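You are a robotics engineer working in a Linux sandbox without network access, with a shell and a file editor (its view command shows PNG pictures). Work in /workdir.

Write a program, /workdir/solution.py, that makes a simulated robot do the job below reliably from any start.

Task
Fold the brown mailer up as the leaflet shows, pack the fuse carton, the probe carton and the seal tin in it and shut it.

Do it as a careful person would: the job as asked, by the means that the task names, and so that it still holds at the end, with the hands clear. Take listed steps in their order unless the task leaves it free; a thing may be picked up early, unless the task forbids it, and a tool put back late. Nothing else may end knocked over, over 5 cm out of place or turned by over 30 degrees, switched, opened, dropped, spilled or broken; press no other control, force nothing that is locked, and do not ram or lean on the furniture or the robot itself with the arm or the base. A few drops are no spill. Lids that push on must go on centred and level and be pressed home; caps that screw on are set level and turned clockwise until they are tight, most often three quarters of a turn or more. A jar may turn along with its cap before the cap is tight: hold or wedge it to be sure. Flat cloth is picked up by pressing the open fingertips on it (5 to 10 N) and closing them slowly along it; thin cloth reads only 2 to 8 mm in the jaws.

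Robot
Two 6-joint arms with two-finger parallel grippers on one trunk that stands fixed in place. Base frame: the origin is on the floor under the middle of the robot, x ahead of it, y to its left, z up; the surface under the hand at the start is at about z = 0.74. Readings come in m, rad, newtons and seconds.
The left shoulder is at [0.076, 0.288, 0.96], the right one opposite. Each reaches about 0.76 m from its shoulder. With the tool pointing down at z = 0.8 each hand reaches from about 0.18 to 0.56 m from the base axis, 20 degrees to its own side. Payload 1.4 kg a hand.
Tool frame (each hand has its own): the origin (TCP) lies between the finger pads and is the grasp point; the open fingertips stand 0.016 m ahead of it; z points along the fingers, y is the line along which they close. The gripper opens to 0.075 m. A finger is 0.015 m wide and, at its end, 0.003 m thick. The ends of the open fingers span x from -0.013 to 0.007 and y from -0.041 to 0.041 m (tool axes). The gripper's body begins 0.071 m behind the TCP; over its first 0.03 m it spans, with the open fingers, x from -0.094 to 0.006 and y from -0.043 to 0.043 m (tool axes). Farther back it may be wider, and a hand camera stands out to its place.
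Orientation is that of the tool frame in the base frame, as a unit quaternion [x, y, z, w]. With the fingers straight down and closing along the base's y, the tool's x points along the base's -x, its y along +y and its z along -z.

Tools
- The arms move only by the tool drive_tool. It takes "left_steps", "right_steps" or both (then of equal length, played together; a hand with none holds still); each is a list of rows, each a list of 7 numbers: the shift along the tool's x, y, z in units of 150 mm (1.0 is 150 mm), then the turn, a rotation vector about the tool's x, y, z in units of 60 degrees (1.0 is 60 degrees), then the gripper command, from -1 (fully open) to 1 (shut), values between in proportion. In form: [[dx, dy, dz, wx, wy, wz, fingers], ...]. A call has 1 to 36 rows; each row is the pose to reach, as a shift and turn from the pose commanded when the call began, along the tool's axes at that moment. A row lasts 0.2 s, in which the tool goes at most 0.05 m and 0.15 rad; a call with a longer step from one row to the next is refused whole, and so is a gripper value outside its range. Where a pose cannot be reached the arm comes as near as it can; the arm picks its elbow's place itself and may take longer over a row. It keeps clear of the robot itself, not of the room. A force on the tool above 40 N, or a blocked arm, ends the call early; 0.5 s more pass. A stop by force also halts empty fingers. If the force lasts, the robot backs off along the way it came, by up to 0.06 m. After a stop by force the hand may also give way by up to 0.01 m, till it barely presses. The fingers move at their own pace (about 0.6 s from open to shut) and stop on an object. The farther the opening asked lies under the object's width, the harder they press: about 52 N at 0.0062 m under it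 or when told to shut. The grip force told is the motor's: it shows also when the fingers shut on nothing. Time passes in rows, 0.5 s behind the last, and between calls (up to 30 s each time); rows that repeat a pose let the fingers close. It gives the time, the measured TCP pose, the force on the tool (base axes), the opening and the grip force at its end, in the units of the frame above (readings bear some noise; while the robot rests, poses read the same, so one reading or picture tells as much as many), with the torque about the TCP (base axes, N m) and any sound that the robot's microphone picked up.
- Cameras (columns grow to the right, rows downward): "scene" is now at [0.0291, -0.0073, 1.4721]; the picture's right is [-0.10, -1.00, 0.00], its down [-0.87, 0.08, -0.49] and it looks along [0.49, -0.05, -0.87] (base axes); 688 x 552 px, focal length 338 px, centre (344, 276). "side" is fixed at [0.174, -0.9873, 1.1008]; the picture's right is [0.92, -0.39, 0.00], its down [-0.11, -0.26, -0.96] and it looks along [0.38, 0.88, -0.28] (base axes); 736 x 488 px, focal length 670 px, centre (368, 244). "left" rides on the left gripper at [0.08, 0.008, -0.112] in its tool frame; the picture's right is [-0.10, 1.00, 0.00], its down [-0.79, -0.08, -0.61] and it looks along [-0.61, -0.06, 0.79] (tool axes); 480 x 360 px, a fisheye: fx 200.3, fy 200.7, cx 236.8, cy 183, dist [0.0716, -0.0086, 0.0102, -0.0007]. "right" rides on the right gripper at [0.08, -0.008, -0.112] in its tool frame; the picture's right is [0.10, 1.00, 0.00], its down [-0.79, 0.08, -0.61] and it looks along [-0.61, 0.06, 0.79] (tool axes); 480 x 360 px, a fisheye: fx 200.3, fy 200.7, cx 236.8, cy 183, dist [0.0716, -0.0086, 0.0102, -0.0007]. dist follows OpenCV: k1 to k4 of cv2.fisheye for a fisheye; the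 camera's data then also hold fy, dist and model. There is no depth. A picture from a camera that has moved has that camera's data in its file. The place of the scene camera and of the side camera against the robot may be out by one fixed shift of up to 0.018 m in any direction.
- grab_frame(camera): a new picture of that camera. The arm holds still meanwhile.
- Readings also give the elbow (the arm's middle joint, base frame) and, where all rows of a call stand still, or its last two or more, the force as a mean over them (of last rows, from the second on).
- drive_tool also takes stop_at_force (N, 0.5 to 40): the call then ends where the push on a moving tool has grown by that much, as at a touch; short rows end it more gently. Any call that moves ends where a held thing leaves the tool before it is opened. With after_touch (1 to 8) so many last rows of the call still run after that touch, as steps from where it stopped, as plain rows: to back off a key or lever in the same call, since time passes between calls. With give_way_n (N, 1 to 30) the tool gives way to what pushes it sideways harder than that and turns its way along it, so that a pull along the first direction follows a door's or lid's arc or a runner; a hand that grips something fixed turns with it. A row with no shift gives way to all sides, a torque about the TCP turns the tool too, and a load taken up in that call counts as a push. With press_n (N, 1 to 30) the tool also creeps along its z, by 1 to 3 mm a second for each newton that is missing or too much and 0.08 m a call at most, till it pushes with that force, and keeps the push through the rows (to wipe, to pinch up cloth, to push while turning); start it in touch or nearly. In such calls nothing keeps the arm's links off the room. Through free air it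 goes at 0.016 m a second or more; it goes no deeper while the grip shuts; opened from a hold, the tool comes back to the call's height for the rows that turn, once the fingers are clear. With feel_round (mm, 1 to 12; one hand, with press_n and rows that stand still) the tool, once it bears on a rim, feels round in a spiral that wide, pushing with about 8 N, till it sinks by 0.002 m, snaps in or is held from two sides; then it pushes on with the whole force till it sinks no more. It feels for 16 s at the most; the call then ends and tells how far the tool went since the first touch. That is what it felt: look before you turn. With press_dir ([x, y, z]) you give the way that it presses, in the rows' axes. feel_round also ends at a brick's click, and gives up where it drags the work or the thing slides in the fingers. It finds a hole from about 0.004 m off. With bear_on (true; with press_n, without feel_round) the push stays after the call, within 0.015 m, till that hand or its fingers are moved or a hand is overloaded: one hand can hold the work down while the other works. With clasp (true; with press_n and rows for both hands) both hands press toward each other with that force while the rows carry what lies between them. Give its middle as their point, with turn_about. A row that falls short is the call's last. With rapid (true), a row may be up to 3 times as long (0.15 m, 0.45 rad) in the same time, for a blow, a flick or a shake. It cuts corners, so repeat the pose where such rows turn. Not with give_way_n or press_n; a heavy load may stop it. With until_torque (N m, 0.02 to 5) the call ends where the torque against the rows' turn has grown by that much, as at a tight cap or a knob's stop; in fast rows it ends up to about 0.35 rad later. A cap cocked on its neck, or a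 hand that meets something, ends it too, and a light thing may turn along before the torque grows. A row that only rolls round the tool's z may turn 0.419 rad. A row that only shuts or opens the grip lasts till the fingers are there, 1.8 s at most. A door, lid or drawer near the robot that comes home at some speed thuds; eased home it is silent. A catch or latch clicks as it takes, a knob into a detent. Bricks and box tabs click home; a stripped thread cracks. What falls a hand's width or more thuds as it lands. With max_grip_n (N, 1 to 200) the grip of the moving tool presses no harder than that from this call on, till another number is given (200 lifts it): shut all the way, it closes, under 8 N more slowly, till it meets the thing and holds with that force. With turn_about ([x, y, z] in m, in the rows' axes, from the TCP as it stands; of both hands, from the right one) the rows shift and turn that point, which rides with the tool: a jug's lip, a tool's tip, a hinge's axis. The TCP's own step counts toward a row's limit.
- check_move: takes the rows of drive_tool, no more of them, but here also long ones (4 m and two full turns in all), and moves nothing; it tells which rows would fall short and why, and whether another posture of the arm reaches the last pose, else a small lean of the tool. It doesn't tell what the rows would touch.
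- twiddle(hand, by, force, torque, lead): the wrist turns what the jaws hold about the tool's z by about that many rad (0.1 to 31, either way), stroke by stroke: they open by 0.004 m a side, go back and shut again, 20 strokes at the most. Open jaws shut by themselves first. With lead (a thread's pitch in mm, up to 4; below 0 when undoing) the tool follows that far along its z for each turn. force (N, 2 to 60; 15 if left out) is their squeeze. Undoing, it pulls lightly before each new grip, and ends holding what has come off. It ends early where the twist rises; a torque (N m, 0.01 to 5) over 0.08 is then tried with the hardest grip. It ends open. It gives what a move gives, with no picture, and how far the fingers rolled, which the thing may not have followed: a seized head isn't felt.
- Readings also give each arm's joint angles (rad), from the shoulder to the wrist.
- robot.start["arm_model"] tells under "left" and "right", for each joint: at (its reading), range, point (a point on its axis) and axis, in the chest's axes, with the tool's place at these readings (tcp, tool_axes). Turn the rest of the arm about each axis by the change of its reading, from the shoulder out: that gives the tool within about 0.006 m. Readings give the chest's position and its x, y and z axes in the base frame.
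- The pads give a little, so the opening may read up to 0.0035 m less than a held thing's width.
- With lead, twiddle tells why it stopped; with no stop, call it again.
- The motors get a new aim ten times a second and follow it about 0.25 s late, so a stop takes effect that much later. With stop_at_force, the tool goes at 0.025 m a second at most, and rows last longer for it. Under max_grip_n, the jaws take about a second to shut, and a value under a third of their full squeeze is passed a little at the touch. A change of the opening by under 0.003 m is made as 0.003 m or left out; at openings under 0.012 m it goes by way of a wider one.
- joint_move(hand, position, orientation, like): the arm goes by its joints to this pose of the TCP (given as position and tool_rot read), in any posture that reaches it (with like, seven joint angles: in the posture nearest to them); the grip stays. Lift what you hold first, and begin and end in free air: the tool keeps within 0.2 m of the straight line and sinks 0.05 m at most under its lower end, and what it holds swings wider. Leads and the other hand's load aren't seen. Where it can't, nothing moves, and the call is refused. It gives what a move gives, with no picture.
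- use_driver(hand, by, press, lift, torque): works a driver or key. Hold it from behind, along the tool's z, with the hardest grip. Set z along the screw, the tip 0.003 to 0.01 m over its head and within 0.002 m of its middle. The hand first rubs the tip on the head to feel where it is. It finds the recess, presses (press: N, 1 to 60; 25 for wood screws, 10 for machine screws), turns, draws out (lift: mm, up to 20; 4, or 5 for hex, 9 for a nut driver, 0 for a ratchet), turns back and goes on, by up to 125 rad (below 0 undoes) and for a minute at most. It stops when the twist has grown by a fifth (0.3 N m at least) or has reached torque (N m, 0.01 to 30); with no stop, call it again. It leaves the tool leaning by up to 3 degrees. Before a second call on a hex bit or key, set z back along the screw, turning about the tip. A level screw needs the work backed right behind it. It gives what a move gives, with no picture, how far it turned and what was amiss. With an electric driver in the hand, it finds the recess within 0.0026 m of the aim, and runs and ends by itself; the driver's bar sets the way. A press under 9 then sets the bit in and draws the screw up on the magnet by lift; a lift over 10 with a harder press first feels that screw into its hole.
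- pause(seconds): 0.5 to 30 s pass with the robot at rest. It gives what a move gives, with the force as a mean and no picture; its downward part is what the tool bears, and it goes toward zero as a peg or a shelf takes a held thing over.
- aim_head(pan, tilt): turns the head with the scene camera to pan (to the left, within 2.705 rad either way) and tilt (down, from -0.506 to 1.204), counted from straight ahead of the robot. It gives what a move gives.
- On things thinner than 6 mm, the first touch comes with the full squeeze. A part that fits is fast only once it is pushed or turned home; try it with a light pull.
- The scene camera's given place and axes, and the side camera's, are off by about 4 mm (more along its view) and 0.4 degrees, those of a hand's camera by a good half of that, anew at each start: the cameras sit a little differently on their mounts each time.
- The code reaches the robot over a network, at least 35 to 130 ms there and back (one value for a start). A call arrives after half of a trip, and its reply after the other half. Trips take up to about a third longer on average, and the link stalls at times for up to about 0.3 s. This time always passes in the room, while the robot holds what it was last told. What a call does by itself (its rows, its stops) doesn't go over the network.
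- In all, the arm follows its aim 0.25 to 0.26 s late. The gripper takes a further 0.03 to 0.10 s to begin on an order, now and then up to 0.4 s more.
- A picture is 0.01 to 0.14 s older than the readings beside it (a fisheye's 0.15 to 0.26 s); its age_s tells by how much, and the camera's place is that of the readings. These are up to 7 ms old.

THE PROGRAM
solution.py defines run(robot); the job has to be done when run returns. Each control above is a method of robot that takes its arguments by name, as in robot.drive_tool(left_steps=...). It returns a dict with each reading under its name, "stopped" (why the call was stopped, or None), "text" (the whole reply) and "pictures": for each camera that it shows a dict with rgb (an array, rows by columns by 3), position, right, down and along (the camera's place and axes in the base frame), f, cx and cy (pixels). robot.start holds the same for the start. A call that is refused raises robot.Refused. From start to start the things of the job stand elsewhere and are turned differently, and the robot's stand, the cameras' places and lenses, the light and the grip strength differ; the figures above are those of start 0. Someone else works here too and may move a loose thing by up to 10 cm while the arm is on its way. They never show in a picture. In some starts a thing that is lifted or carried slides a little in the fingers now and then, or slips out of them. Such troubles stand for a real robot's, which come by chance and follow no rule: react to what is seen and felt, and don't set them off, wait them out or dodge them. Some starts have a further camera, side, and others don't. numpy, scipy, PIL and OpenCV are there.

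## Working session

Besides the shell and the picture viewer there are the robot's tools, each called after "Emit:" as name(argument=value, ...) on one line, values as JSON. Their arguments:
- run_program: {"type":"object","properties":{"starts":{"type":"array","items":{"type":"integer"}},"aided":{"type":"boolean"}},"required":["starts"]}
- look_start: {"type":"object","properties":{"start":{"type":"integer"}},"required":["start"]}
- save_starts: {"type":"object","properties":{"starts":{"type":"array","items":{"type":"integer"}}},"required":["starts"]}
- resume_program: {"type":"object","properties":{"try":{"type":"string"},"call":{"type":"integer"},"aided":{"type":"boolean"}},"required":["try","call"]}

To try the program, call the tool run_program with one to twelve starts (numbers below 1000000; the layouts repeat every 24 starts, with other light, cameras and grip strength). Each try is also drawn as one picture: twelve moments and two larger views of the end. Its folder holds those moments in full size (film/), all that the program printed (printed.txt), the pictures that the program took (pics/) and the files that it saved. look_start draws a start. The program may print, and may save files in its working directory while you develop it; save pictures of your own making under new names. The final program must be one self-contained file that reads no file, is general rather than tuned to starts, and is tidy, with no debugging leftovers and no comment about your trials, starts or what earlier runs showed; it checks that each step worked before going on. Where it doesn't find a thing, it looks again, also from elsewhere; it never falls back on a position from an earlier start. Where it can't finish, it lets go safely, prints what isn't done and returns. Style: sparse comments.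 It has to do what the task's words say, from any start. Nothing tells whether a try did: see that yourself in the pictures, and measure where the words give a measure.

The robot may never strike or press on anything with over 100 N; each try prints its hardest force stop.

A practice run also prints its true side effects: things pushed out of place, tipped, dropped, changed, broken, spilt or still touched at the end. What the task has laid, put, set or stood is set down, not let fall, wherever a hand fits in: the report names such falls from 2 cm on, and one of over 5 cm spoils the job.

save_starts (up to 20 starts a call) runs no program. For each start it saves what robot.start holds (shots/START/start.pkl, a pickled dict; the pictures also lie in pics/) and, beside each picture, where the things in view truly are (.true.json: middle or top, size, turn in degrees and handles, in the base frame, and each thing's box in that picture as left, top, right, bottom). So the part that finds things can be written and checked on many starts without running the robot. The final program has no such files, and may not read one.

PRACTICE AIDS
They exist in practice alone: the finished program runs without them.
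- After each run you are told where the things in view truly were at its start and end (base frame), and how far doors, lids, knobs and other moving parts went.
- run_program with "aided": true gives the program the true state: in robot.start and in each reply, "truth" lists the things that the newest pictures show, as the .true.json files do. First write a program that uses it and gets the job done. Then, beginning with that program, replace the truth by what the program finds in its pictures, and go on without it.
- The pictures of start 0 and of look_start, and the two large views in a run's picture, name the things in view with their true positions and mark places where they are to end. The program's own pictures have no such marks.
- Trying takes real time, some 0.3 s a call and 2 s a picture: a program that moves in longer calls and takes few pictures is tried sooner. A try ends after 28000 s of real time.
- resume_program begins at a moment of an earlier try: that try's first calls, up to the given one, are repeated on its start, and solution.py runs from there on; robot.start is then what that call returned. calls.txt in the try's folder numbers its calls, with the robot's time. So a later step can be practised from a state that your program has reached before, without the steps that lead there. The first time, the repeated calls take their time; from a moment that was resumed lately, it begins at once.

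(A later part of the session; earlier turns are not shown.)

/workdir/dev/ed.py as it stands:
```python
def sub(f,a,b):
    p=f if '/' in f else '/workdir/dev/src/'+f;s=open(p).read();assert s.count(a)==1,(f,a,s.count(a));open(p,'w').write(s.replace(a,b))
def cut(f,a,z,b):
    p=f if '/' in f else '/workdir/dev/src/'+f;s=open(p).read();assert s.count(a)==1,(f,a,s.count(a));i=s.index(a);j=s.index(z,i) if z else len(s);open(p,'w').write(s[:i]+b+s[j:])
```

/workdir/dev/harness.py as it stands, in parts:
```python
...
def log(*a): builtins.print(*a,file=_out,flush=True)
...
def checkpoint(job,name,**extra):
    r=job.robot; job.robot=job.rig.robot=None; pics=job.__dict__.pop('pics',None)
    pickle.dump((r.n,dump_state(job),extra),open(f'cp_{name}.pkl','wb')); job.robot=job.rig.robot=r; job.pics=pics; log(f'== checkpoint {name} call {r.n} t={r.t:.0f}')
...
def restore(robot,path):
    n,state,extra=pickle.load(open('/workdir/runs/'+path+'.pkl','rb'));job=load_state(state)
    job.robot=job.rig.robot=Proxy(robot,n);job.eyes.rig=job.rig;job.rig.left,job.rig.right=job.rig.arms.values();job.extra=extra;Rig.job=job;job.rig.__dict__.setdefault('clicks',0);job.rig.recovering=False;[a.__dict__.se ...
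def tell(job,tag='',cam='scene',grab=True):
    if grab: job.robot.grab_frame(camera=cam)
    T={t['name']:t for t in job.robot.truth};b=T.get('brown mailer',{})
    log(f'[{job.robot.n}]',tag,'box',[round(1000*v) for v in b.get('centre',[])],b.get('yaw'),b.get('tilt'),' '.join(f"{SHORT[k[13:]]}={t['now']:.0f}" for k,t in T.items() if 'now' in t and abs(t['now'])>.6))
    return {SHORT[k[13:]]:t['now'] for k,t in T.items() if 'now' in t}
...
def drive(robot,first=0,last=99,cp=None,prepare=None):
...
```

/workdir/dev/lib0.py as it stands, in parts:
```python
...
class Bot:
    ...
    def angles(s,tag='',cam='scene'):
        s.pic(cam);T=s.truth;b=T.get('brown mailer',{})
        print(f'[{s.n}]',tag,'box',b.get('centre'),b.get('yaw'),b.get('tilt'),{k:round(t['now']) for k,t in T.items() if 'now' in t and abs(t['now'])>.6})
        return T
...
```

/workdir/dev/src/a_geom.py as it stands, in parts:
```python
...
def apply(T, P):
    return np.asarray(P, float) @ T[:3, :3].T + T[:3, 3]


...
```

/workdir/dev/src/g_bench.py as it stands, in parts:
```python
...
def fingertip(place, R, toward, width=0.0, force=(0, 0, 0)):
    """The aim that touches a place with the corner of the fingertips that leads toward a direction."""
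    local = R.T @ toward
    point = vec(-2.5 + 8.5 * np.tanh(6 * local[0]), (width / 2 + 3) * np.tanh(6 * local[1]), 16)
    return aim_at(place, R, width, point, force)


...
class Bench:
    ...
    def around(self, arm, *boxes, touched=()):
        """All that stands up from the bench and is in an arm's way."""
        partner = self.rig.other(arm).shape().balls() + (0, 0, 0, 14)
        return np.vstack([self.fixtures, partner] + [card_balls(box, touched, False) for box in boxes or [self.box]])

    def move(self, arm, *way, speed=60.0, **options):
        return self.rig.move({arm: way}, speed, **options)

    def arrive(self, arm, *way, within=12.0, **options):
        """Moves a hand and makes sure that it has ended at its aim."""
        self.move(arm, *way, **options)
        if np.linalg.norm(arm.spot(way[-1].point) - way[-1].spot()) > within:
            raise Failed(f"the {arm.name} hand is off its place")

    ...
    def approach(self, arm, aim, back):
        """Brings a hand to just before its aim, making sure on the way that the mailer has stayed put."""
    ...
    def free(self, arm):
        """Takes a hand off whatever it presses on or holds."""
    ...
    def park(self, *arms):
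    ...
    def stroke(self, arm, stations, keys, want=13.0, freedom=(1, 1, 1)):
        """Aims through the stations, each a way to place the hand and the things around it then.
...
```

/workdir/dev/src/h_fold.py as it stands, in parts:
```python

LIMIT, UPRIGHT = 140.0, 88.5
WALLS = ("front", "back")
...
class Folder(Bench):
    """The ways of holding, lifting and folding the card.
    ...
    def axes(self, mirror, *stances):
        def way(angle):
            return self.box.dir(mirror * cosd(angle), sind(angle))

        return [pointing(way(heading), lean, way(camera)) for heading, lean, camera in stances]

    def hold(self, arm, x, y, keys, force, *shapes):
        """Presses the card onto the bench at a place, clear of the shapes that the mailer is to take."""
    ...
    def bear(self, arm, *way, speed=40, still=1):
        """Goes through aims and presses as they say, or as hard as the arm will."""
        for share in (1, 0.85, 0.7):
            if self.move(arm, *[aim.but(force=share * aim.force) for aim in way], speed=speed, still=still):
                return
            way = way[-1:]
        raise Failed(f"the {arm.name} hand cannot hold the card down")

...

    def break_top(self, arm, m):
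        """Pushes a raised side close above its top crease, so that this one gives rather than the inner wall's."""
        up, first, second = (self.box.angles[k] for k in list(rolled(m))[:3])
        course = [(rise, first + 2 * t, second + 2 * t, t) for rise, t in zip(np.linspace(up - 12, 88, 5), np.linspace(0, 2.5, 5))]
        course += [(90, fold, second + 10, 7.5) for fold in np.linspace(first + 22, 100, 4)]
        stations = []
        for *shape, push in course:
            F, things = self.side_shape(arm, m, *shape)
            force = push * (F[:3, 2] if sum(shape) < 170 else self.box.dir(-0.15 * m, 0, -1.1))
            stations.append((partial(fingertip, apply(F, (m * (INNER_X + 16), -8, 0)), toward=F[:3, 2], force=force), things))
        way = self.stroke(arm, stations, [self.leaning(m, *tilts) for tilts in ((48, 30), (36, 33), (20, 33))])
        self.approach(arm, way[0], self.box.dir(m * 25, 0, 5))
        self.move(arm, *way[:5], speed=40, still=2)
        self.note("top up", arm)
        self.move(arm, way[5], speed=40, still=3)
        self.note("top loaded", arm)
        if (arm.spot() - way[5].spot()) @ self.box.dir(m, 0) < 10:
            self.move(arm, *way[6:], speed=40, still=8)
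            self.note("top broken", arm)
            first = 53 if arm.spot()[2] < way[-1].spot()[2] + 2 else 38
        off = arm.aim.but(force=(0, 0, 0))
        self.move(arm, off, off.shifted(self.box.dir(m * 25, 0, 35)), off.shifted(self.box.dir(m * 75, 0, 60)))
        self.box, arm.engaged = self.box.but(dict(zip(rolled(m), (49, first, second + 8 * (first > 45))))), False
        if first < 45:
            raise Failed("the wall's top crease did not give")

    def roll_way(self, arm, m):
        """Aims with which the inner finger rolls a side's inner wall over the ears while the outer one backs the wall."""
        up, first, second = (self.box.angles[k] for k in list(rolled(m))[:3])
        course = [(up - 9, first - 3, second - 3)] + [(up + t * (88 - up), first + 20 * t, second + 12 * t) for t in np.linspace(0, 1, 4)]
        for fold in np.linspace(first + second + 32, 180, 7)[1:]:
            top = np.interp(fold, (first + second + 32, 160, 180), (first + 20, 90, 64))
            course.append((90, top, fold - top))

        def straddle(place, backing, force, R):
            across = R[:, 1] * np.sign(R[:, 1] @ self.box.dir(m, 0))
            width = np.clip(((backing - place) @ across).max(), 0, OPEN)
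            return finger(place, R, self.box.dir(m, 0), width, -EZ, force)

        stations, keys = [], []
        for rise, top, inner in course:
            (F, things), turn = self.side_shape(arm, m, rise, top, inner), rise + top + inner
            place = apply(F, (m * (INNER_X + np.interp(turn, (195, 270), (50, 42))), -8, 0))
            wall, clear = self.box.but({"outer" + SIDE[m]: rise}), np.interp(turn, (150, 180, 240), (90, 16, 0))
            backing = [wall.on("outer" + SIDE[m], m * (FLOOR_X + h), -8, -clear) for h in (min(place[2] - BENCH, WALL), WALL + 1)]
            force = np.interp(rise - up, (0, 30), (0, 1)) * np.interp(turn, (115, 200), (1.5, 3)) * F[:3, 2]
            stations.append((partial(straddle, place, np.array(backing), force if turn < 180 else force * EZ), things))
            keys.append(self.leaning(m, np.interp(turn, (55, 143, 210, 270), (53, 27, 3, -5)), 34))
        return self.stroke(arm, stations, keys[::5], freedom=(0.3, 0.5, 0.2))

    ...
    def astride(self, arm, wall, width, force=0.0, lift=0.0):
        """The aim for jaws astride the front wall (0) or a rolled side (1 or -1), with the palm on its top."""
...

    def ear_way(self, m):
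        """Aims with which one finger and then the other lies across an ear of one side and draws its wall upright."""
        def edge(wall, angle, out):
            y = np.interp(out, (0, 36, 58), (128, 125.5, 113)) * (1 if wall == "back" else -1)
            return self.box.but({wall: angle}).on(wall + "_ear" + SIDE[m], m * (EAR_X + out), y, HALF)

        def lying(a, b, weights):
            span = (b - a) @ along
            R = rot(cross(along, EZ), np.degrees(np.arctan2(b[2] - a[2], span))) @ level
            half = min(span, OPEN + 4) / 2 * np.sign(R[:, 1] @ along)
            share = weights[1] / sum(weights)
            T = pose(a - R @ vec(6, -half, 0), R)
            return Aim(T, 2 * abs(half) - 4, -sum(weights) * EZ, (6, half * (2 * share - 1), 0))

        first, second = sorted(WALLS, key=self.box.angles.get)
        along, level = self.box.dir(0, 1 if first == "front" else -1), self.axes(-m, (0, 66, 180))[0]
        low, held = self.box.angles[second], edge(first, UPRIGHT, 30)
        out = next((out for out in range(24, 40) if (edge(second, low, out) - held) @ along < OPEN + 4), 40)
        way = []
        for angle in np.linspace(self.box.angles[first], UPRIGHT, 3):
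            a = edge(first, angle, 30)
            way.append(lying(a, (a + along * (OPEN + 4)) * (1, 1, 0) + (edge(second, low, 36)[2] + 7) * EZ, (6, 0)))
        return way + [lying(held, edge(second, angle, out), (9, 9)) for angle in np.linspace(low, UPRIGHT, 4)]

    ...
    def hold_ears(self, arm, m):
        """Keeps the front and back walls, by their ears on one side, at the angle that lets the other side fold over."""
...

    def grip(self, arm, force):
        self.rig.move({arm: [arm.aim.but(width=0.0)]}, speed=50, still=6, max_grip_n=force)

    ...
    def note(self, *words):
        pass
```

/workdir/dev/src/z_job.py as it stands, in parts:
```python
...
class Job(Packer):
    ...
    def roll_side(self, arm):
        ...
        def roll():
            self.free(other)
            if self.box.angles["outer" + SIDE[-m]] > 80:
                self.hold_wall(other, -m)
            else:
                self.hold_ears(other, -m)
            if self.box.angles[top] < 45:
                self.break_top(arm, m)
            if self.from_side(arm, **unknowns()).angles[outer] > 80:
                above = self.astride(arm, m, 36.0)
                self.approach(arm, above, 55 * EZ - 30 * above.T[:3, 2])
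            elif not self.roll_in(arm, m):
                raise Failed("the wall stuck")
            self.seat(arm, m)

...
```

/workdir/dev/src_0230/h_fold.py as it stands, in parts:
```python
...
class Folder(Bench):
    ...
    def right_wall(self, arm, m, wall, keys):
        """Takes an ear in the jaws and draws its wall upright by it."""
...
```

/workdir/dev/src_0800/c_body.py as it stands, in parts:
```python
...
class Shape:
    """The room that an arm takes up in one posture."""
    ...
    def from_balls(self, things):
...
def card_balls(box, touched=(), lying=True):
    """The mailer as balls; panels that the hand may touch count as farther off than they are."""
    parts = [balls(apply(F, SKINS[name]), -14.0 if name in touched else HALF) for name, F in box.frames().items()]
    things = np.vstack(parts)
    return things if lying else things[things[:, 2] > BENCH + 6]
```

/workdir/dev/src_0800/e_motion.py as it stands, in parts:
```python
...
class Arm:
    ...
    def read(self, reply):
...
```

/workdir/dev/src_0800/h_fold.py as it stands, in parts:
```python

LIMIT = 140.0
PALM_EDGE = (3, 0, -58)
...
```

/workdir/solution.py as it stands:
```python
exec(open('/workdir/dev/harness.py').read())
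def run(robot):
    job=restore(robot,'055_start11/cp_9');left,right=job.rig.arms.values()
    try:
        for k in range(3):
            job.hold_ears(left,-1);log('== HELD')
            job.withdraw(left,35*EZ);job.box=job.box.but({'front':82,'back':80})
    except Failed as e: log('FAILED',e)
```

```bash
cd /workdir; cat dev/sec.py; for s in 11 20 7 2; do echo "-- 052 $s"; python3 dev/sec.py 052_start$s 'ears held l' 26 | cut -c1-210; done
```

```text
# sec.py RUN 'from regex' NLINES : compact log excerpt (right side angles or left)
import sys,re
L=open(f'/workdir/runs/{sys.argv[1]}/out.txt').read().split('\n');i=next(k for k,l in enumerate(L) if re.search(sys.argv[2],l));keep=sys.argv[4] if len(sys.argv)>4 else '+'
out=[]
for l in L[i:i+int(sys.argv[3])]:
    if 'stroke' in l and 'bend 0 ' in l: continue
    m=re.match(r'\[(\d+)\] (.*?) box (\[.*?\]) (\S+) (\S+) (.*)',l)
    if m:
        a=dict(x.split('=') for x in m[6].split());g=lambda k:a.get(k,'.')
        s=f" | box {m[3]} {m[4]} t{m[5]} o/t/i {g('outer'+keep)}/{g('top'+keep)}/{g('inner'+keep)} ears {g('front_ear'+keep)},{g('back_ear'+keep)} f/b {g('front')},{g('back')}"
        out[-1]+=s;continue
    l=re.sub(r'felt \[.*?\] ','',l);l=re.sub(r'(-?\d+)\.\d*(?=[ \]])',r'\1',l) if ' at [' in l else l;l=re.sub(r'\[ +','[',re.sub(' +',' ',l))
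    out.append(l[:210])
print('\n'.join(out))
-- 052 11
[419] ears held l at [-104 0 64] off [0 2 5] push [1 0 -14] w 24.3 | box [436, 6, 741] -90.0 t0 o/t/i ./10/6 ears .,. f/b 84,82
[423] top loaded r at [84 -13 83 ] off [-0 -5 -4] push [-4 -0 -4] w 0.0 | box [436, 6, 741] -90.0 t0 o/t/i 92/34/14 ears 109,104 f/b .,.
[425] top broken r at [80 -12 71] off [2 -4 11] push [-6 6 -19] w 0.0 | box [436, 6, 741] -90.0 t0 o/t/i 92/77/21 ears 108,102 f/b 84,.
[429] fit m=0.94 s=0.97 n=405 [443.9 2.5 739.9] -90.1 | true [437, 6, 741] -90.0 front=90~1(84) outer+=51~0(52) top+=52~1(42) inner+=12~3(8)
[432] half r at [52 -9 63] off [8 -1 -6] push [-0 -0 -2] w 72.6 | box [437, 6, 741] -90.0 t0 o/t/i 90/77/28 ears 90,93 f/b 84,.
[434] more r at [68 -5 36] off [-0 2 6] push [-0 1 -4] w 31.2 | box [437, 6, 741] -90.0 t0 o/t/i 90/78/71 ears 90,91 f/b 85,.
[436] rolled r at [83 -3 38] off [-7 4 7] push [0 0 -0] w 14.8 | box [437, 7, 743] -89.0 t1 o/t/i 90/73/98 ears 92,92 f/b 85,.
[439] astride r at [88 -23 74] off [-3 -1 2] push [0 0 -0] w 27.0 | box [438, 7, 741] -89.0 t0 o/t/i 89/75/89 ears 89,89 f/b .,83
[441] shut r at [92 -23 71] off [-3 -1 -0] push [0 0 -4] w 8.4 | box [438, 10, 741] -89.0 t0 o/t/i 90/68/112 ears 90,90 f/b .,83
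[443] pressed r at [92 -24 69] off [-3 -2 -2] push [0 0 -26] w 8.4 | box [438, 10, 741] -89.0 t0 o/t/i 90/68/112 ears 90,90 f/b .,83
[445] eased r at [92 -22 71] off [-3 -0 -0] push [0 0 -6] w 8.4 | box [438, 10, 741] -89.0 t0 o/t/i 90/68/112 ears 90,90 f/b .,83
[447] shut r at [90 -21 72] off [-4 0 0] push [0 0 -12 ] w 8.4 | box [438, 12, 741] -89.0 t0 o/t/i 90/69/111 ears 90,90 f/b .,83
[449] pressed r at [91 -24 69] off [-3 -2 -2] push [0 0 -25] w 8.4 | box [438, 11, 742] -89.0 t0 o/t/i 90/69/111 ears 90,90 f/b .,84
[451] eased r at [91 -23 71] off [-3 -1 -0] push [0 0 -5] w 8.4
-- 052 20
[344] ears held l at [-103 0 62] off [0 2 4] push [1 0 -13] w 24.1 | box [446, 2, 741] -89.0 t0 o/t/i ./10/5 ears .,. f/b 83,82
[348] top loaded r at [86 -12 82] off [1 -4 -5] push [-5 0 -5] w 0.0 | box [446, 2, 741] -89.0 t0 o/t/i 92/29/12 ears 111,106 f/b .,.
[350] top broken r at [78 -8 72] off [0 -0 12] push [-5 6 -18] w 0.0 | box [446, 2, 741] -89.0 t0 o/t/i 92/77/15 ears 113,106 f/b .,.
[354] fit m=0.98 s=0.96 n=420 [442.2 1.4 740. ] -89.0 | true [446, 2, 741] -89.0 front=91~1(84) outer+=51~0(52) top+=51~1(42) inner+=-1~2(5)
[357] half r at [48 -10 77] off [3 -2 -4] push [-1 0 -2] w 74.8 | box [446, 2, 741] -89.0 t0 o/t/i 89/72/14 ears 89,91 f/b .,.
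[359] more r at [64 -6 35] off [-1 1 3] push [-0 0 -3] w 32.8 | box [446, 2, 741] -89.0 t0 o/t/i 89/77/73 ears 89,90 f/b 84,.
 ![361] stopped in row 4 (right hand): the held thing left the tool; the commanded pose is now the measured one
[364] rolled r at [84 -5 33] off [-6 2 3] push [0 0 -0] w 12.9 | box [446, 4, 742] -89.0 t0 o/t/i 90/69/108 ears 90,90 f/b 83,.
[367] astride r at [85 -20 75] off [-5 1 3] push [1 0 -1] w 26.9 | box [447, 4, 741] -88.0 t0 o/t/i 89/66/97 ears 89,89 f/b .,84
[369] shut r at [91 -20 72 ] off [-4 1 0 ] push [0 0 -4] w 8.4 | box [447, 5, 741] -88.0 t0 o/t/i 90/68/112 ears 90,90 f/b .,84
[371] pressed r at [91 -22 69] off [-4 -0 -2] push [0 0 -25] w 8.4 | box [447, 5, 741] -88.0 t0 o/t/i 90/69/112 ears 90,90 f/b .,84
[373] eased r at [91 -21 72] off [-4 1 0] push [0 0 -6] w 8.4 | box [447, 5, 741] -88.0 t0 o/t/i 90/69/111 ears 90,90 f/b .,84
[375] shut r at [90 -20 72] off [-5 1 0] push [0 0 -12] w 8.4 | box [447, 6, 741] -88.0 t0 o/t/i 90/70/110 ears 90,90 f/b .,84
[377] pressed r at [91 -22 70] off [-4 -0 -1] push [0 0 -25] w 8.4 | box [447, 6, 741] -88.0 t0 o/t/i 90/70/110 ears 90,90 f/b .,84
-- 052 7
[428] ears held l at [-105 1 63] off [-0 3 5 ] push [1 0 -13] w 24.0 | box [441, 0, 741] -90.0 t0 o/t/i ./12/6 ears .,. f/b 84,82
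[432] top loaded r at [85 -13 81 ] off [0 -5 -6] push [-4 -0 -5] w 0.0 | box [441, 0, 741] -90.0 t0 o/t/i 92/40/12 ears 109,104 f/b .,.
[434] top broken r at [70 -18 46] off [-7 -10 -13 ] push [2 -1 -1] w 0.0 | box [441, 0, 741] -90.0 t0 o/t/i 88/73/66 ears 89,89 f/b 84,.
[438] fit m=0.94 s=0.92 n=441 [441.5 4.2 739.9] -89.1 | true [441, -1, 741] -90.0 outer+=51~0(51) top+=52~1(38) inner+=18~1(32)
[441] half r at [48 -11 59] off [4 -3 -5] push [0 -0 -1] w 69.0 | box [441, -1, 741] -90.0 t0 o/t/i 84/59/54 ears 88,93 f/b 84,.
[443] more r at [70 -8 30] off [-0 -0 0] push [-0 0 -2] w 30.5 | box [441, -1, 741] -90.0 t0 o/t/i 89/76/79 ears 89,89 f/b 84,.
[445] rolled r at [87 -7 31] off [-3 1 1 ] push [0 -0 0] w 11.8 | box [441, 0, 742] -89.0 t0 o/t/i 90/69/109 ears 90,91 f/b 85,.
[448] astride r at [88 -21 73] off [-2 0 1] push [0 0 -0] w 26.7 | box [443, -1, 741] -89.0 t0 o/t/i 89/67/97 ears 89,89 f/b .,83
[450] shut r at [95 -22 71] off [-0 -0 -0] push [0 -0 -3] w 8.5 | box [443, 0, 741] -89.0 t0 o/t/i 90/68/112 ears 90,90 f/b .,83
[452] pressed r at [96 -24 69] off [0 -2 -2] push [0 -0 -25] w 8.5 | box [443, 0, 741] -89.0 t0 o/t/i 90/68/112 ears 90,90 f/b .,83
[454] eased r at [94 -22 72] off [-0 0 0] push [0 -0 -6 ] w 8.5 | box [443, 0, 741] -89.0 t0 o/t/i 90/68/112 ears 90,90 f/b .,83
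[456] shut r at [92 -21 73] off [-2 0 1] push [0 0 -12] w 8.5 | box [443, 2, 741] -89.0 t0 o/t/i 90/69/111 ears 90,90 f/b .,83
[458] pressed r at [94 -24 68] off [-1 -2 -3] push [0 -0 -25] w 8.5 | box [443, 2, 741] -89.0 t0 o/t/i 90/69/111 ears 90,90 f/b .,83
[460] eased r at [93 -22 72 ] off [-2 -0 0 ] push [0 -0 -6] w 8.5
-- 052 2
[370] ears held l at [-104 -0 62] off [-0 0 4] push [1 0 -13] w 23.4 | box [448, -5, 741] -90.0 t0 o/t/i ./9/5 ears .,. f/b 84,83
[374] top loaded r at [92 -16 75] off [7 -8 -12] push [-6 0 -4] w 0.0 | box [448, -3, 741] -91.0 t0 o/t/i 92/15/6 ears 108,106 f/b .,.
[376] top broken r at [76 2 77] off [-0 10 17] push [-4 3 -15] w 0.0 | box [455, 19, 741] -85.0 t0 o/t/i 90/15/5 ears 95,93 f/b .,85
[380] fit m=0.69 s=0.81 n=449 [447.1 27. 739.9] -84.5 | true [454, 19, 741] -86.0 outer+=37~1(nan) top+=52~1(9) inner+=10~2(5)
[383] half r at [52 -10 64] off [8 -2 -6] push [-0 -0 -2] w 71.3 | box [454, 19, 741] -86.0 t0 o/t/i 90/89/13 ears 90,90 f/b .,86
[385] more r at [67 -7 36] off [-1 0 5] push [-0 0 -3] w 31.4 | box [455, 20, 741] -85.0 t0 o/t/i 89/97/52 ears 90,89 f/b 90,86
[387] rolled r at [79 -6 36] off [-11 1 6] push [2 -0 2] w 19.0 | box [455, 20, 743] -85.0 t1 o/t/i 90/88/76 ears 90,90 f/b 90,86
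[390] astride r at [87 -21 76] off [-4 0 4] push [1 0 -0] w 27.2 | box [456, 20, 741] -85.0 t0 o/t/i 89/97/65 ears 90,90 f/b 90,86
[392] shut r at [92 -19 76] off [-2 2 4] push [0 -0 -4] w 8.5 | box [458, 23, 741] -84.0 t0 o/t/i 90/72/108 ears 90,90 f/b 89,87
[394] pressed r at [91 -22 71] off [-4 -0 -0] push [1 -1 -25] w 8.5 | box [458, 23, 741] -84.0 t0 o/t/i 90/73/107 ears 90,90 f/b 90,87
[396] eased r at [91 -19 75] off [-3 2 3] push [0 -1 -7] w 8.5 | box [458, 23, 742] -84.0 t0 o/t/i 90/73/107 ears 90,90 f/b 90,87
 ![398] heard: click, click
[398] shut r at [91 -21 71] off [-3 0 -0] push [1 -0 -11] w 8.5 | box [458, 22, 741] -84.0 t0 o/t/i 90/91/90 ears 90,90 f/b 90,88
[400] pressed r at [91 -24 69] off [-4 -2 -2] push [1 -0 -24] w 8.5 | box [458, 22, 742] -84.0 t0 o/t/i 90/91/90 ears 90,90 f/b 90,88
```

```bash
cd /workdir; cp -r dev/src dev/src_1400; cat dev/ed.py; cat dev/mk.sh; cat /tmp/s1.py; sed -n 1,80p dev/mock.py
```

```text
def sub(f,a,b):
    p=f if '/' in f else '/workdir/dev/src/'+f;s=open(p).read();assert s.count(a)==1,(f,a,s.count(a));open(p,'w').write(s.replace(a,b))
def cut(f,a,z,b):
    p=f if '/' in f else '/workdir/dev/src/'+f;s=open(p).read();assert s.count(a)==1,(f,a,s.count(a));i=s.index(a);j=s.index(z,i) if z else len(s);open(p,'w').write(s[:i]+b+s[j:])
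#!/bin/bash
# mock several starts, two at a time
cd /workdir/dev; printf '%s\n' "$@" | xargs -P2 -I{} sh -c 'OMP_NUM_THREADS=1 DOG=400 timeout 420 python3 mock.py {} 2>&1 | grep -v "^stand\|stroke.*room [0-9]" | tail -6 | sed "s/^/{}: /" > /tmp/mk_{}.txt'; for s in "$@"; do cat /tmp/mk_$s.txt; done
exec(open('/workdir/dev/harness.py').read())
def run(robot): drive(robot,9,10,cp='055_start11/cp_9')
# dry run of solution.py against a kinematic stand-in: python3 mock.py START
import sys,os,traceback
D='/tmp/mock'+sys.argv[1];os.makedirs(D,exist_ok=True);os.chdir(D);os.environ.setdefault('DOG','120')
exec(compile(open(os.environ.get('SOL','/workdir/solution.py')).read(),'solution.py','exec'))
STANDS=json.load(open('/workdir/dev/stands.json'));N=int(sys.argv[1]);_S=STANDS[str(N%24)]
find_stand=lambda pic: flat_pose(*_S[:3])
find_bench=lambda pic: (_S[3],_S[4])
_seat=Folder.seat
def _mock_seat(job,arm,m): job.rig.clicks+=1;_seat(job,arm,m);job.rig.clicks+=1
Folder.seat=_mock_seat
JOBS=[]
_init=Bench.__init__
def _mock_init(job,r): _init(job,r);JOBS.append(job)
Bench.__init__=_mock_init
class Mock:
    class Refused(Exception): pass
    def __init__(s,n):
        s.start=start(n);s.ch={h:Chain(s.start['arm_model'][h],s.start['chest position']) for h in HANDS}
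        s.T={h:s.ch[h].tool.copy() for h in HANDS};s.w={h:75 for h in HANDS};s.t=0;s.grip={h:200 for h in HANDS};s.held={};s.items=make_items();T=truth(n);s.box=true_box(T)
        for i in s.items: i.T=flat_pose(*np.array(T[i.name]['centre'][:2])*1000,T[i.name]['yaw'])
        s.mount={h:inv(s.T[h])@Picture(h,s.start['pictures'][h],cast=1).T for h in HANDS}
    def reply(s):
        r={'stopped':None,'text':'time_s: 0','time_s':s.t}
        for h in HANDS:
            q=s.ch[h].ik(s.T[h]);r|={h+'_position':list(s.T[h][:3,3]/1000),h+'_tool_rot':list(Rotation.from_matrix(s.T[h][:3,:3]).as_quat()),h+'_joint angles':list(np.insert(q,2,0)),h+'_width':s.w[h]/1000,h+'_gripper_force':0,h+'_force':[0,0,0],h+'_torque':[0,0,0]}
        return r
    def drive_tool(s,**a):
        for h in HANDS:
            rows=a.get(h+'_steps')
            if not rows: continue
            assert len(rows)<=36;T0=s.T[h]
            for r in rows:
                T=T0@pose(np.array(r[:3])*150,expm(np.array(r[3:6])*np.pi/3));d,t=gap(T,s.T[h]);assert d<=50 and t<=8.6,(d,t);s.T[h]=T;s.w[h]=(1-r[6])*37.5
            for a_ in [JOBS[-1].rig.arms[h]]*(JOBS[-1].stand is not None):
                d=a_.shape().from_balls(JOBS[-1].standing)
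                if d<5: log('NEAR STAND',h,round(d),[f.name for f in traceback.extract_stack() if 'src' in f.filename][-7:-3])
            n=len(rows);s.grip[h]=a.get('max_grip_n',s.grip[h])
            if h in s.held:
                i,rel=s.held[h];i.T=s.T[h]@rel
                if s.w[h]>i.size[1]: del s.held[h];i.T=flat_pose(*i.T[:2,3],yaw_of(i.T))
                else: s.w[h]=i.size[1]-1
            elif s.w[h]<1 and any(f.name=='seat' for f in traceback.extract_stack()): s.w[h]=8.4
            elif s.w[h]<1 and s.grip[h]<100:
                s.w[h]=10
                for i in s.items:
                    if np.linalg.norm(i.T[:3,3]-apply(s.T[h],TIP))<35 and s.grip[h]<12: s.held[h]=i,inv(s.T[h])@i.T;s.w[h]=i.size[1]-1
        s.t+=.2*n+.6;return s.reply()
    def joint_move(s,hand,position,orientation,like): s.T[hand]=pose(np.array(position)*1000,Rotation.from_quat(orientation).as_matrix());return s.reply()
    def pause(s,seconds): s.t+=seconds;return s.reply()
    def aim_head(s,**a): return s.reply()
    def check_move(s,**a): return {'text':'every row is in reach'}
    def grab_frame(s,camera):
        if camera=='side': return {'pictures':{},'truth':None}
        d=dict(s.start['pictures'][camera])
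        if camera in HANDS:
            T=s.T[camera]@s.mount[camera];d|=dict(position=T[:3,3]/1000,right=T[:3,0],down=T[:3,1],along=T[:3,2])
        job=JOBS[-1];pic=Picture(camera,d,cast=1);pic.given=pic.T.copy();job.eyes.place(pic);m=draw_mailer(pic,(job.box or s.box).frames())
        rgb=np.where(m[...,None]>0,np.array([190,150,105],'u1'),np.array([70,70,70],'u1'))
        for i,c in zip(s.items,((230,230,230),(220,180,30),(30,90,200))): pic.fill(rgb,cv2.convexHull(pic.project(i.corners()).astype('f4'))[:,0],c)
        d['rgb']=rgb
        return {'pictures':{camera:d},'truth':None}
def _true_q(arm):
    q=arm.chain.ik(arm.aim.T) if hasattr(arm,'aim') else None
    return arm.read_q if q is None else q
Arm.q=property(_true_q)
_restore=restore
def restore(robot,path):
    job=_restore(robot,path)
    for h,a in job.rig.arms.items(): robot.T[h]=a.commanded.copy();robot.w[h]=a.aim.width
    JOBS.append(job)
    for i,j in zip(robot.items,job.items):
        if j.T is not None: i.T=j.T.copy()
    return job
cv2.imwrite=lambda *a:None
t=time.time();run(Mock(N%24));builtins.print(''.join([l[:170].rstrip()+chr(10) for l in open('out.txt') if l[0]!='[' and 'checkpoint' not in l and ('DONE' not in l or os.environ.get('ALL'))][-25:]),'cpu',time.time()-t)
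```

```bash
cd /workdir; cat > /tmp/e1.py <<'EOF'
exec(open('/workdir/dev/ed.py').read())
cut('h_fold.py','    def break_top(','    def roll_way(','')
cut('h_fold.py','    def ear_way(','    def grip(','''    def right_wall(self, arm, m, wall):
        """Draws the front or back wall upright with the shut fingers, which bear across its ear at one side."""
        ear, side, stations = wall + "_ear" + SIDE[m], 1 if wall == "back" else -1, []
        for push, angle in zip((5, 11, 11, 11), np.linspace(min(self.box.angles[wall], 82), 90, 4)):
            box = self.box.but({wall: angle})
            place, force = box.on(ear, m * (EAR_X + 22), side * 126.5, HALF), push * box.dir(0, -0.1 * side, -1)
            stations.append((partial(aim_at, place, width=0.0, point=(6, 0, -4), force=force), self.around(arm, box, touched=[ear, wall])))
        way = self.stroke(arm, stations, self.axes(-m, (12 + 12 * side, 68, 192 + 12 * side)), want=8)
        self.approach(arm, way[0], 25 * EZ)
        self.bear(arm, *way, speed=20, still=2)
        self.note(wall + " drawn", arm)
        self.box = self.box.but({wall: 82})

''')
sub('h_fold.py','LIMIT, UPRIGHT = 140.0, 88.5','LIMIT = 140.0')
sub('z_job.py','''                self.hold_ears(other, -m)
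            if self.box.angles[top] < 45:
                self.break_top(arm, m)
''','''                for wall in WALLS:
                    self.right_wall(other, -m, wall)
                self.hold(other, -m * 55, 0, self.axes(m, (12, 16, 180)), 13)
''')
EOF
python3 /tmp/e1.py
cat > solution.py <<'EOF'
exec(open('/workdir/dev/harness.py').read())
class Stop(Exception): pass
def trial(job,arm,m):
    other=job.rig.other(arm)
    def A(w,down,inward=0):
        a=job.astride(arm,m,w,down);return a.but(force=a.force-inward*job.box.dir(m,0))
    def go(tag,*way,**k):
        job.move(arm,*way,speed=30,**({'still':3}|k));job.note(tag,arm)
    job.move(arm, arm.aim.but(width=max(arm.aim.width, 27.0)), speed=30, still=2)
    job.arrive(arm, job.astride(arm, m, 27.0, 0, 10), job.astride(arm, m, 27.0), speed=30, within=16)
    job.note('astride',arm)
    checkpoint(job,'astride')
    go('shut',A(20,4),A(0,4),still=6,max_grip_n=12)
    go('pinned',A(0,12,2))
    for wall in WALLS:
        job.right_wall(other,-m,wall)
        tell(job,'scene')
        if wall=='front': job.free(other);tell(job,'front released')
    checkpoint(job,'drawn')
    go('pressed',A(0,28,3))
    go('grip 7',A(0,28,3),max_grip_n=7,still=5)
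    go('grip 4',A(0,28,3),max_grip_n=4,still=5)
    go('open',A(16,28,3),max_grip_n=200)
    go('shut',A(0,20,3),still=5)
    job.free(arm);job.park();tell(job,'end')
    raise Stop
def run(robot):
    Folder.seat=trial
    drive(robot,9,9,cp='055_start11/cp_9')
EOF
cd dev; WHY=1 python3 mock.py 11; grep -c . /tmp/mock11/out.txt
```

```text
   stroke left room -0 bend 1 [(12, 37, 175)] -> [(10, 37, 174)]
       (12, 37, 175) joints 170 furn 40 stand 302 other 405 all -1
   stroke left room 0 bend 0 [(12, 16, 180)] -> [(13, 16, -180)]
       (12, 16, 180) joints 170 furn 73 stand 266 other 398 all -1
== FAILED the right side TypeError("'NoneType' object is not iterable")
  File "/workdir/dev/src/z_job.py", line 18, in step
    act()
    ~~~^^
  File "/workdir/dev/src/z_job.py", line 287, in roll
    self.seat(arm, m)
    ~~~~~~~~~^^^^^^^^
  File "solution.py", line 17, in trial
    def __init__(s,n):
        ^^^^^^^^^^^^^^
  File "<string>", line 46, in tell

 cpu 12.705581188201904
38
```

```bash
cd /workdir; sed -i "s/tell(job,'scene')/job.note('scene',other,'scene')/; s/tell(job,'front released')/job.note('front released',other,'scene')/; s/tell(job,'end')/job.note('end',arm,'scene')/" solution.py
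cat > /tmp/t1.py <<'EOF'
exec(open('/workdir/dev/harness.py').read())
def run(robot):
    job=restore(robot,'055_start11/cp_9');left,right=job.rig.arms.values();job.park()
    B=inv(job.box.T)
    for x,st in((-15,(12,37,175)),(-55,(12,16,180)),(-50,(0,16,180)),(-45,(0,20,180)),(-45,(0,10,180))):
        aim=fingertip(job.box.at(x,0,3),job.axes(1,st)[0],-EZ);S=Shape(left.chain,left.chain.ik(aim.T),0);th=card_balls(job.box,(),False)
        d=np.array([S.from_balls(th[i:i+1]) for i in range(len(th))]);i=d.argmin();log(x,st,d[i],apply(B,th[i,:3]),apply(inv(aim.T),th[i,:3]))
EOF
cd dev; SOL=/tmp/t1.py python3 mock.py 11;  WHY=1 python3 mock.py 11; grep -v "^\[.*fit" /tmp/mock11/out.txt | cut -c1-150 | tail -32
```

```text
-15 (12, 37, 175) -1.4292947011239931 [-64.6 -51.8  68.6] [ -1.1 -43.1 -72.1]
-55 (12, 16, 180) 12.037493654162471 [-88.9 -51.8  68.6] [ 19.5 -48.8 -59.2]
-50 (0, 16, 180) 9.508284860509761 [-23.  104.2 207.4] [ -76.9  104.4 -173. ]
-45 (0, 20, 180) 9.214031111692528 [-23.  104.2 207.4] [ -84.8  104.4 -168.5]
-45 (0, 10, 180) 11.46010802357575 [ 13.  104.2 207.4] [ -88.5  104.4 -175.2]
 cpu 1.8539371490478516
   stroke left room -0 bend 1 [(12, 37, 175)] -> [(10, 37, 174)]
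       (12, 37, 175) joints 170 furn 40 stand 302 other 405 all -1
   stroke left room 0 bend 0 [(12, 16, 180)] -> [(13, 16, -180)]
       (12, 16, 180) joints 170 furn 73 stand 266 other 398 all -1
== FAILED the right side Stop()
  File "/workdir/dev/src/z_job.py", line 301, in roll_side
    self.step(f"roll the {arm.name} side in", roll, locked, 4)
    ~~~~~~~~~^^^^^^^^^^^^^^^^^^^^^^^^^^^^^^^^^^^^^^^^^^^^^^^^^
  File "/workdir/dev/src/z_job.py", line 18, in step
    act()
    ~~~^^
  File "/workdir/dev/src/z_job.py", line 287, in roll
    self.seat(arm, m)
    ~~~~~~~~~^^^^^^^^
  File "solution.py", line 26, in trial
    return r
    ^^^^^^

 cpu 15.294450044631958
[399] more r at [61.9 -8.  35.3] off [-0.  0. -0.] push [ 0.5 -0.6  1.8] felt [0. 0. 0.] w 38.5
[400] rolled r at [90.8 -8.  30.5] off [ 0.  0. -0.] push [-0.2  0.2 -0.2] felt [0. 0. 0.] w 9.1
[402] astride r at [ 91.5 -22.   72. ] off [-0.  0. -0.] push [ 0.1 -1.3  1.7] felt [0. 0. 0.] w 27.0
== checkpoint astride call 402 t=109
[403] shut r at [ 95.5 -22.   72. ] off [-0.  0. -0.] push [-0.  -0.5  0.5] felt [0. 0. 0.] w 10.0
[404] pinned r at [ 95.5 -22.   72. ] off [-0.  0. -0.] push [-0.  -0.5  0.5] felt [0. 0. 0.] w 10.0
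[409] front drawn l at [-101.8  -40.6   66.5] off [ 0. -0. -0.] push [ 0.6  0.2 -0.6] felt [0. 0. 0.] w 0.0
[409] scene l at [-101.8  -40.6   66.5] off [ 0. -0. -0.] push [ 0.6  0.2 -0.6] felt [0. 0. 0.] w 0.0
[411] front released l at [-127.   -40.6  103.8] off [ 0. -0. -0.] push [ 0.8  0.2 -1.1] felt [0. 0. 0.] w 0.0
[414] back drawn l at [-97.9  39.7  66.5] off [ 0.  0. -0.] push [-0.4 -0.4  0.3] felt [0. 0. 0.] w 0.0
[414] scene l at [-97.9  39.7  66.5] off [ 0.  0. -0.] push [-0.4 -0.4  0.3] felt [0. 0. 0.] w 0.0
== checkpoint drawn call 414 t=135
[415] pressed r at [ 95.5 -22.   72. ] off [-0.  0. -0.] push [-0.  -0.5  0.5] felt [0. 0. 0.] w 10.0
[416] grip 7 r at [ 95.5 -22.   72. ] off [-0.  0. -0.] push [-0.  -0.5  0.5] felt [0. 0. 0.] w 10.0
[417] grip 4 r at [ 95.5 -22.   72. ] off [-0.  0. -0.] push [-0.  -0.5  0.5] felt [0. 0. 0.] w 10.0
[418] open r at [ 92.5 -22.   72. ] off [-0.  0. -0.] push [0.2 0.1 0.2] felt [0. 0. 0.] w 16.0
[419] shut r at [ 95.5 -22.   72. ] off [-0.  0. -0.] push [-0.  -0.5  0.5] felt [0. 0. 0.] w 0.0
[425] end r at [ 524.1 -210.4  243.9] off [-0. -0. -0.] push [ 0.1 -0.2 -1.9] felt [0. 0. 0.] w 0.0
== FAILED the right side Stop()
  File "/workdir/dev/src/z_job.py", line 301, in roll_side
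    self.step(f"roll the {arm.name} side in", roll, locked, 4)
    ~~~~~~~~~^^^^^^^^^^^^^^^^^^^^^^^^^^^^^^^^^^^^^^^^^^^^^^^^^
  File "/workdir/dev/src/z_job.py", line 18, in step
    act()
    ~~~^^
  File "/workdir/dev/src/z_job.py", line 287, in roll
    self.seat(arm, m)
    ~~~~~~~~~^^^^^^^^
  File "solution.py", line 26, in trial
    return r
    ^^^^^^
```

```bash
cd /workdir; sed -i "s/drive(robot,9,9,cp='055_start11\/cp_9')/drive(robot,9,9,cp='055_start11\/cp_9',prepare=lambda job:setattr(job,'box',job.box.but({'front':72})))/" solution.py; tail -2 solution.py; cd dev; WHY=1 python3 mock.py 11 | head -8
```

```text
    Folder.seat=trial
    drive(robot,9,9,cp='055_start11/cp_9',prepare=lambda job:setattr(job,'box',job.box.but({'front':72})))
   stroke left room 0 bend 0 [(12, 37, 175)] -> [(12, 37, 175)]
       (12, 37, 175) joints 170 furn 40 stand 302 other 405 all 2
   stroke left room 0 bend 1 [(12, 16, 180)] -> [(14, 15, -180)]
       (12, 16, 180) joints 170 furn 73 stand 266 other 397 all -1
== FAILED the right side Stop()
  File "/workdir/dev/src/z_job.py", line 301, in roll_side
    self.step(f"roll the {arm.name} side in", roll, locked, 4)
    ~~~~~~~~~^^^^^^^^^^^^^^^^^^^^^^^^^^^^^^^^^^^^^^^^^^^^^^^^^
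```

Emit:
resume_program(try="055_start11", call=342, aided=true)

```text
start 11: the program ran to its end; ended at 874 s after 133 calls; force stops 0; side effects: none; picture: runs/059_start11/film.png
truly, at the start (base frame, m): brown mailer middle [0.398, -0.08, 0.741], turned -75.0 degrees; fuse carton middle [0.554, 0.248, 0.748], turned 60.0 degrees; brown mailer inside top [0.402, -0.079, 0.743], turned -75.0 degrees; probe carton middle [0.395, 0.305, 0.75], turned -78.0 degrees; seal tin middle [0.338, -0.312, 0.748], turned -7.0 degrees; brown mailer front wall middle [0.306, -0.105, 0.741], turned to 0.0 degrees (shut 90.0, open 0.0); brown mailer right front ear middle [0.34, -0.223, 0.741], turned to -0.0 degrees (shut 90.0, open 0.0); brown mailer left inner wall middle [0.343, 0.12, 0.741], turned to 0.0 degrees (shut 90.0, open 0.0); brown mailer left wall top middle [0.353, 0.084, 0.741], turned to 0.0 degrees (shut 90.0, open 0.0); brown mailer right outer wall middle [0.433, -0.207, 0.741], turned to 0.0 degrees (shut 90.0, open 0.0); brown mailer left front ear middle [0.275, 0.013, 0.741], turned to -0.0 degrees (shut 90.0, open 0.0); brown mailer left outer wall middle [0.363, 0.048, 0.741], turned to 0.0 degrees (shut 90.0, open 0.0); brown mailer right wall top middle [0.443, -0.243, 0.741], turned to 0.0 degrees (shut 90.0, open 0.0); brown mailer back wall middle [0.49, -0.054, 0.741], turned to -0.0 degrees (shut 90.0, open 0.0); brown mailer right inner wall middle [0.453, -0.279, 0.741], turned to 0.0 degrees (shut 90.0, open 0.0); brown mailer left back ear middle [0.456, 0.064, 0.741], turned to 0.0 degrees (shut 90.0, open 0.0)
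truly, at the end (base frame, m): brown mailer middle [0.434, 0.011, 0.741], turned -89.0 degrees; fuse carton middle [0.324, 0.488, 0.748], turned 35.0 degrees; brown mailer inside top [0.438, 0.011, 0.743], turned -89.0 degrees; probe carton middle [0.323, 0.389, 0.75], turned -162.0 degrees; seal tin middle [0.334, -0.401, 0.748], turned -29.0 degrees
truly, parts that move: brown mailer front wall turns from 90 (shut) to 0 (open) degrees: 0 at the start, 0 to 92.2 on the way, 82.4 at the end; brown mailer right front ear turns from 90 (shut) to 0 (open) degrees: -0 at the start, -0 to 97.5 on the way, 80.9 at the end; brown mailer left inner wall turns from 90 (shut) to 0 (open) degrees: 0 at the start, 0 to 0 on the way, 0 at the end; brown mailer left wall top turns from 90 (shut) to 0 (open) degrees: 0 at the start, 0 to 0 on the way, -0 at the end; brown mailer right outer wall turns from 90 (shut) to 0 (open) degrees: 0 at the start, 0 to 91.2 on the way, 50.9 at the end; brown mailer left front ear turns from 90 (shut) to 0 (open) degrees: -0 at the start, -0 to 77.4 on the way, 75.8 at the end; brown mailer left outer wall turns from 90 (shut) to 0 (open) degrees: 0 at the start, 0 to 0.1 on the way, 0.1 at the end; brown mailer right wall top turns from 90 (shut) to 0 (open) degrees: 0 at the start, 0 to 71.4 on the way, 38.3 at the end
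```

```bash
cd /workdir; python3 dev/sec.py 059_start11 'lift the right side' 70
```

```text
[398] -- lift the right side
[400] fit m=0.99 s=1.00 n=381 [440.5 4.1 739.9] -89.6 | true [434, 10, 741] -89.0 outer+=42~0(41) top+=28~1(28)
[405] fit m=1.00 s=1.00 n=368 [441.1 6. 739.9] -89.8 | true [434, 10, 741] -89.0 
[407] front drawn l at [-100 -41 68] off [-0 0 1] push [1 1 -12] w 0.0 | box [434, 10, 741] -89.0 t0 o/t/i 41/28/5 ears .,. f/b 92,.
[413] fit m=0.98 s=1.00 n=336 [440.8 4.9 739.9] -89.9 | true [434, 10, 741] -89.0 
[415] back drawn l at [-96 36 67] off [2 -3 1] push [0 0 -13] w 0.0 | box [434, 10, 742] -89.0 t0 o/t/i 41/28/5 ears .,. f/b .,92
 stroke left room 0 bend 1 [(12, 16, 180)] -> [(14, 16, 180)]
[422] fit m=0.99 s=1.00 n=272 [440.7 4.8 739.9] -89.6 | true [434, 10, 741] -89.0 
[427] fit m=0.99 s=1.00 n=321 [439.7 5.7 739.9] -89.7 | true [434, 10, 741] -89.0 front=83~0(82) back=81~0(81) outer+=39~0(nan) inner+=9~1(5)
[430] half r at [53 -11 85] off [3 -3 -9] push [-0 -0 -0] w 73.7 | box [434, 10, 741] -89.0 t0 o/t/i 91/56/15 ears 96,96 f/b 80,80
[432] more r at [63 -2 40] off [0 5 5] push [-0 0 -4 ] w 36.9 | box [434, 10, 741] -89.0 t0 o/t/i 91/60/80 ears 95,95 f/b 80,80
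[434] rolled r at [89 -0 33] off [-1 8 2] push [0 -1 1] w 12.9 | box [434, 10, 741] -89.0 t0 o/t/i 90/60/115 ears 90,90 f/b 81,81
[437] astride r at [87 -22 76] off [-4 -0 4] push [0 1 -2] w 27.0 | box [434, 10, 741] -89.0 t0 o/t/i 89/54/108 ears 89,89 f/b 81,81
== checkpoint astride call 438 t=817
[439] shut r at [95 -21 72] off [-0 0 0] push [-0 -0 -5] w 8.7 | box [434, 10, 741] -89.0 t0 o/t/i 90/58/121 ears 90,90 f/b 82,82
[441] pinned r at [93 -22 73] off [-2 0 1] push [-1 -0 -13] w 8.7 | box [434, 10, 741] -89.0 t0 o/t/i 90/59/120 ears 90,90 f/b 82,82
[447] front drawn l at [-98 -49 69] off [3 -8 3 ] push [0 2 -13] w 0.0 | box [434, 10, 741] -89.0 t0 o/t/i 90/60/119 ears 90,90 f/b 82,82
[448] scene l at [-98 -49 69] off [3 -8 3 ] push [0 2 -13] w 0.0 | box [434, 10, 741] -89.0 t0 o/t/i 90/60/119 ears 90,90 f/b 82,82
[451] front released l at [-123 -48 106] off [1 0 0] push [-1 -0 0] w 0.0 | box [434, 10, 741] -89.0 t0 o/t/i 90/61/119 ears 90,90 f/b 82,82
[455] back drawn l at [-97 50 71] off [0 10 4] push [-1 -4 -10 ] w 0.0 | box [434, 10, 741] -89.0 t0 o/t/i 90/61/119 ears 90,90 f/b .,83
[456] scene l at [-97 50 71] off [0 10 4] push [-1 -4 -10 ] w 0.0 | box [434, 10, 741] -89.0 t0 o/t/i 90/61/119 ears 90,90 f/b .,83
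== checkpoint drawn call 457 t=844
[458] pressed r at [94 -24 68] off [-1 -2 -3] push [-2 -1 -28] w 8.7 | box [434, 10, 741] -89.0 t0 o/t/i 90/64/116 ears 90,90 f/b .,90
[460] grip 7 r at [93 -24 68 ] off [-1 -2 -4 ] push [-2 -0 -28] w 9.1 | box [434, 10, 741] -89.0 t0 o/t/i 90/65/115 ears 90,90 f/b .,90
[462] grip 4 r at [93 -24 67] off [-1 -2 -4] push [-2 -0 -28] w 9.1 | box [434, 10, 741] -89.0 t0 o/t/i 90/66/114 ears 90,90 f/b .,90
[464] open r at [90 -25 67] off [-2 -3 -4] push [-2 -0 -27] w 16.3 | box [434, 10, 741] -89.0 t0 o/t/i 90/71/102 ears 91,90 f/b .,91
[466] shut r at [91 -22 72] off [-4 -0 0] push [-2 0 -21 ] w 8.4 | box [434, 11, 741] -89.0 t0 o/t/i 90/69/111 ears 90,90 f/b .,91
[473] end r at [525 -210 245] off [-0 0 1] push [-0 -0 -1] w 34.6 | box [434, 11, 741] -89.0 t0 o/t/i ././. ears .,. f/b .,.
== FAILED the right side Stop()
 File "/workdir/dev/src/z_job.py", line 301, in roll_side
 self.step(f"roll the {arm.name} side in", roll, locked, 4)
 ~~~~~~~~~^^^^^^^^^^^^^^^^^^^^^^^^^^^^^^^^^^^^^^^^^^^^^^^^^
 File "/workdir/dev/src/z_job.py", line 18, in step
 act()
 ~~~^^
 File "/workdir/dev/src/z_job.py", line 287, in roll
 self.seat(arm, m)
 ~~~~~~~~~^^^^^^^^
 File "solution.py", line 26, in trial
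 raise Stop
```

```bash
cd /workdir; cat > /tmp/e2.py <<'EOF'
exec(open('/workdir/dev/ed.py').read())
sub('h_fold.py','def right_wall(self, arm, m, wall):','def right_wall(self, arm, m, wall, push=11.0, pull=0.1):')
sub('h_fold.py','for push, angle in zip((5, 11, 11, 11), ','for share, angle in zip((0.5, 1, 1, 1), ')
sub('h_fold.py','EAR_X + 22), side * 126.5, HALF), push * box.dir(0, -0.1 * side, -1)','EAR_X + 24), side * 126.5, HALF), share * push * box.dir(0, -pull * side, -1)')
EOF
python3 /tmp/e2.py
cat > solution.py <<'EOF'
exec(open('/workdir/dev/harness.py').read())
def run(robot):
    job=restore(robot,'059_start11/cp_astride');other,arm=job.rig.arms.values();m=1
    def A(w,down,inward=0):
        a=job.astride(arm,m,w,down);return a.but(force=a.force-inward*job.box.dir(m,0))
    def go(tag,*way,**k):
        job.move(arm,*way,speed=30,**({'still':3}|k));job.note(tag,arm)
    try:
        go('shut',A(20,4),A(0,4),still=6,max_grip_n=12)
        for k in range(2):
            go('pinned',A(0,26,2),max_grip_n=12)
            for wall in WALLS:
                job.right_wall(other,-m,wall,14,0.25)
                job.note('scene',other,'scene')
                if wall=='front': job.free(other);job.note('front released',other,'scene')
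            go('pressed',A(0,30,3));job.note('scene',arm,'scene')
            go('grip 7',A(0,30,3),max_grip_n=7,still=5)
            go('grip 4',A(0,30,3),max_grip_n=4,still=5);job.note('scene',arm,'scene')
            go('open',A(14,28,3),max_grip_n=200);job.note('scene',arm,'scene')
            go('shut',A(0,20,3),still=5);job.note('scene',arm,'scene')
            if job.rig.clicks>=2: break
        job.free(arm);job.park();job.note('end',arm,'scene')
    except Failed as e: log('FAILED',e)
EOF
cd dev; WHY=1 python3 mock.py 11 | head -8
```

```text
 cpu 3.775486469268799
```

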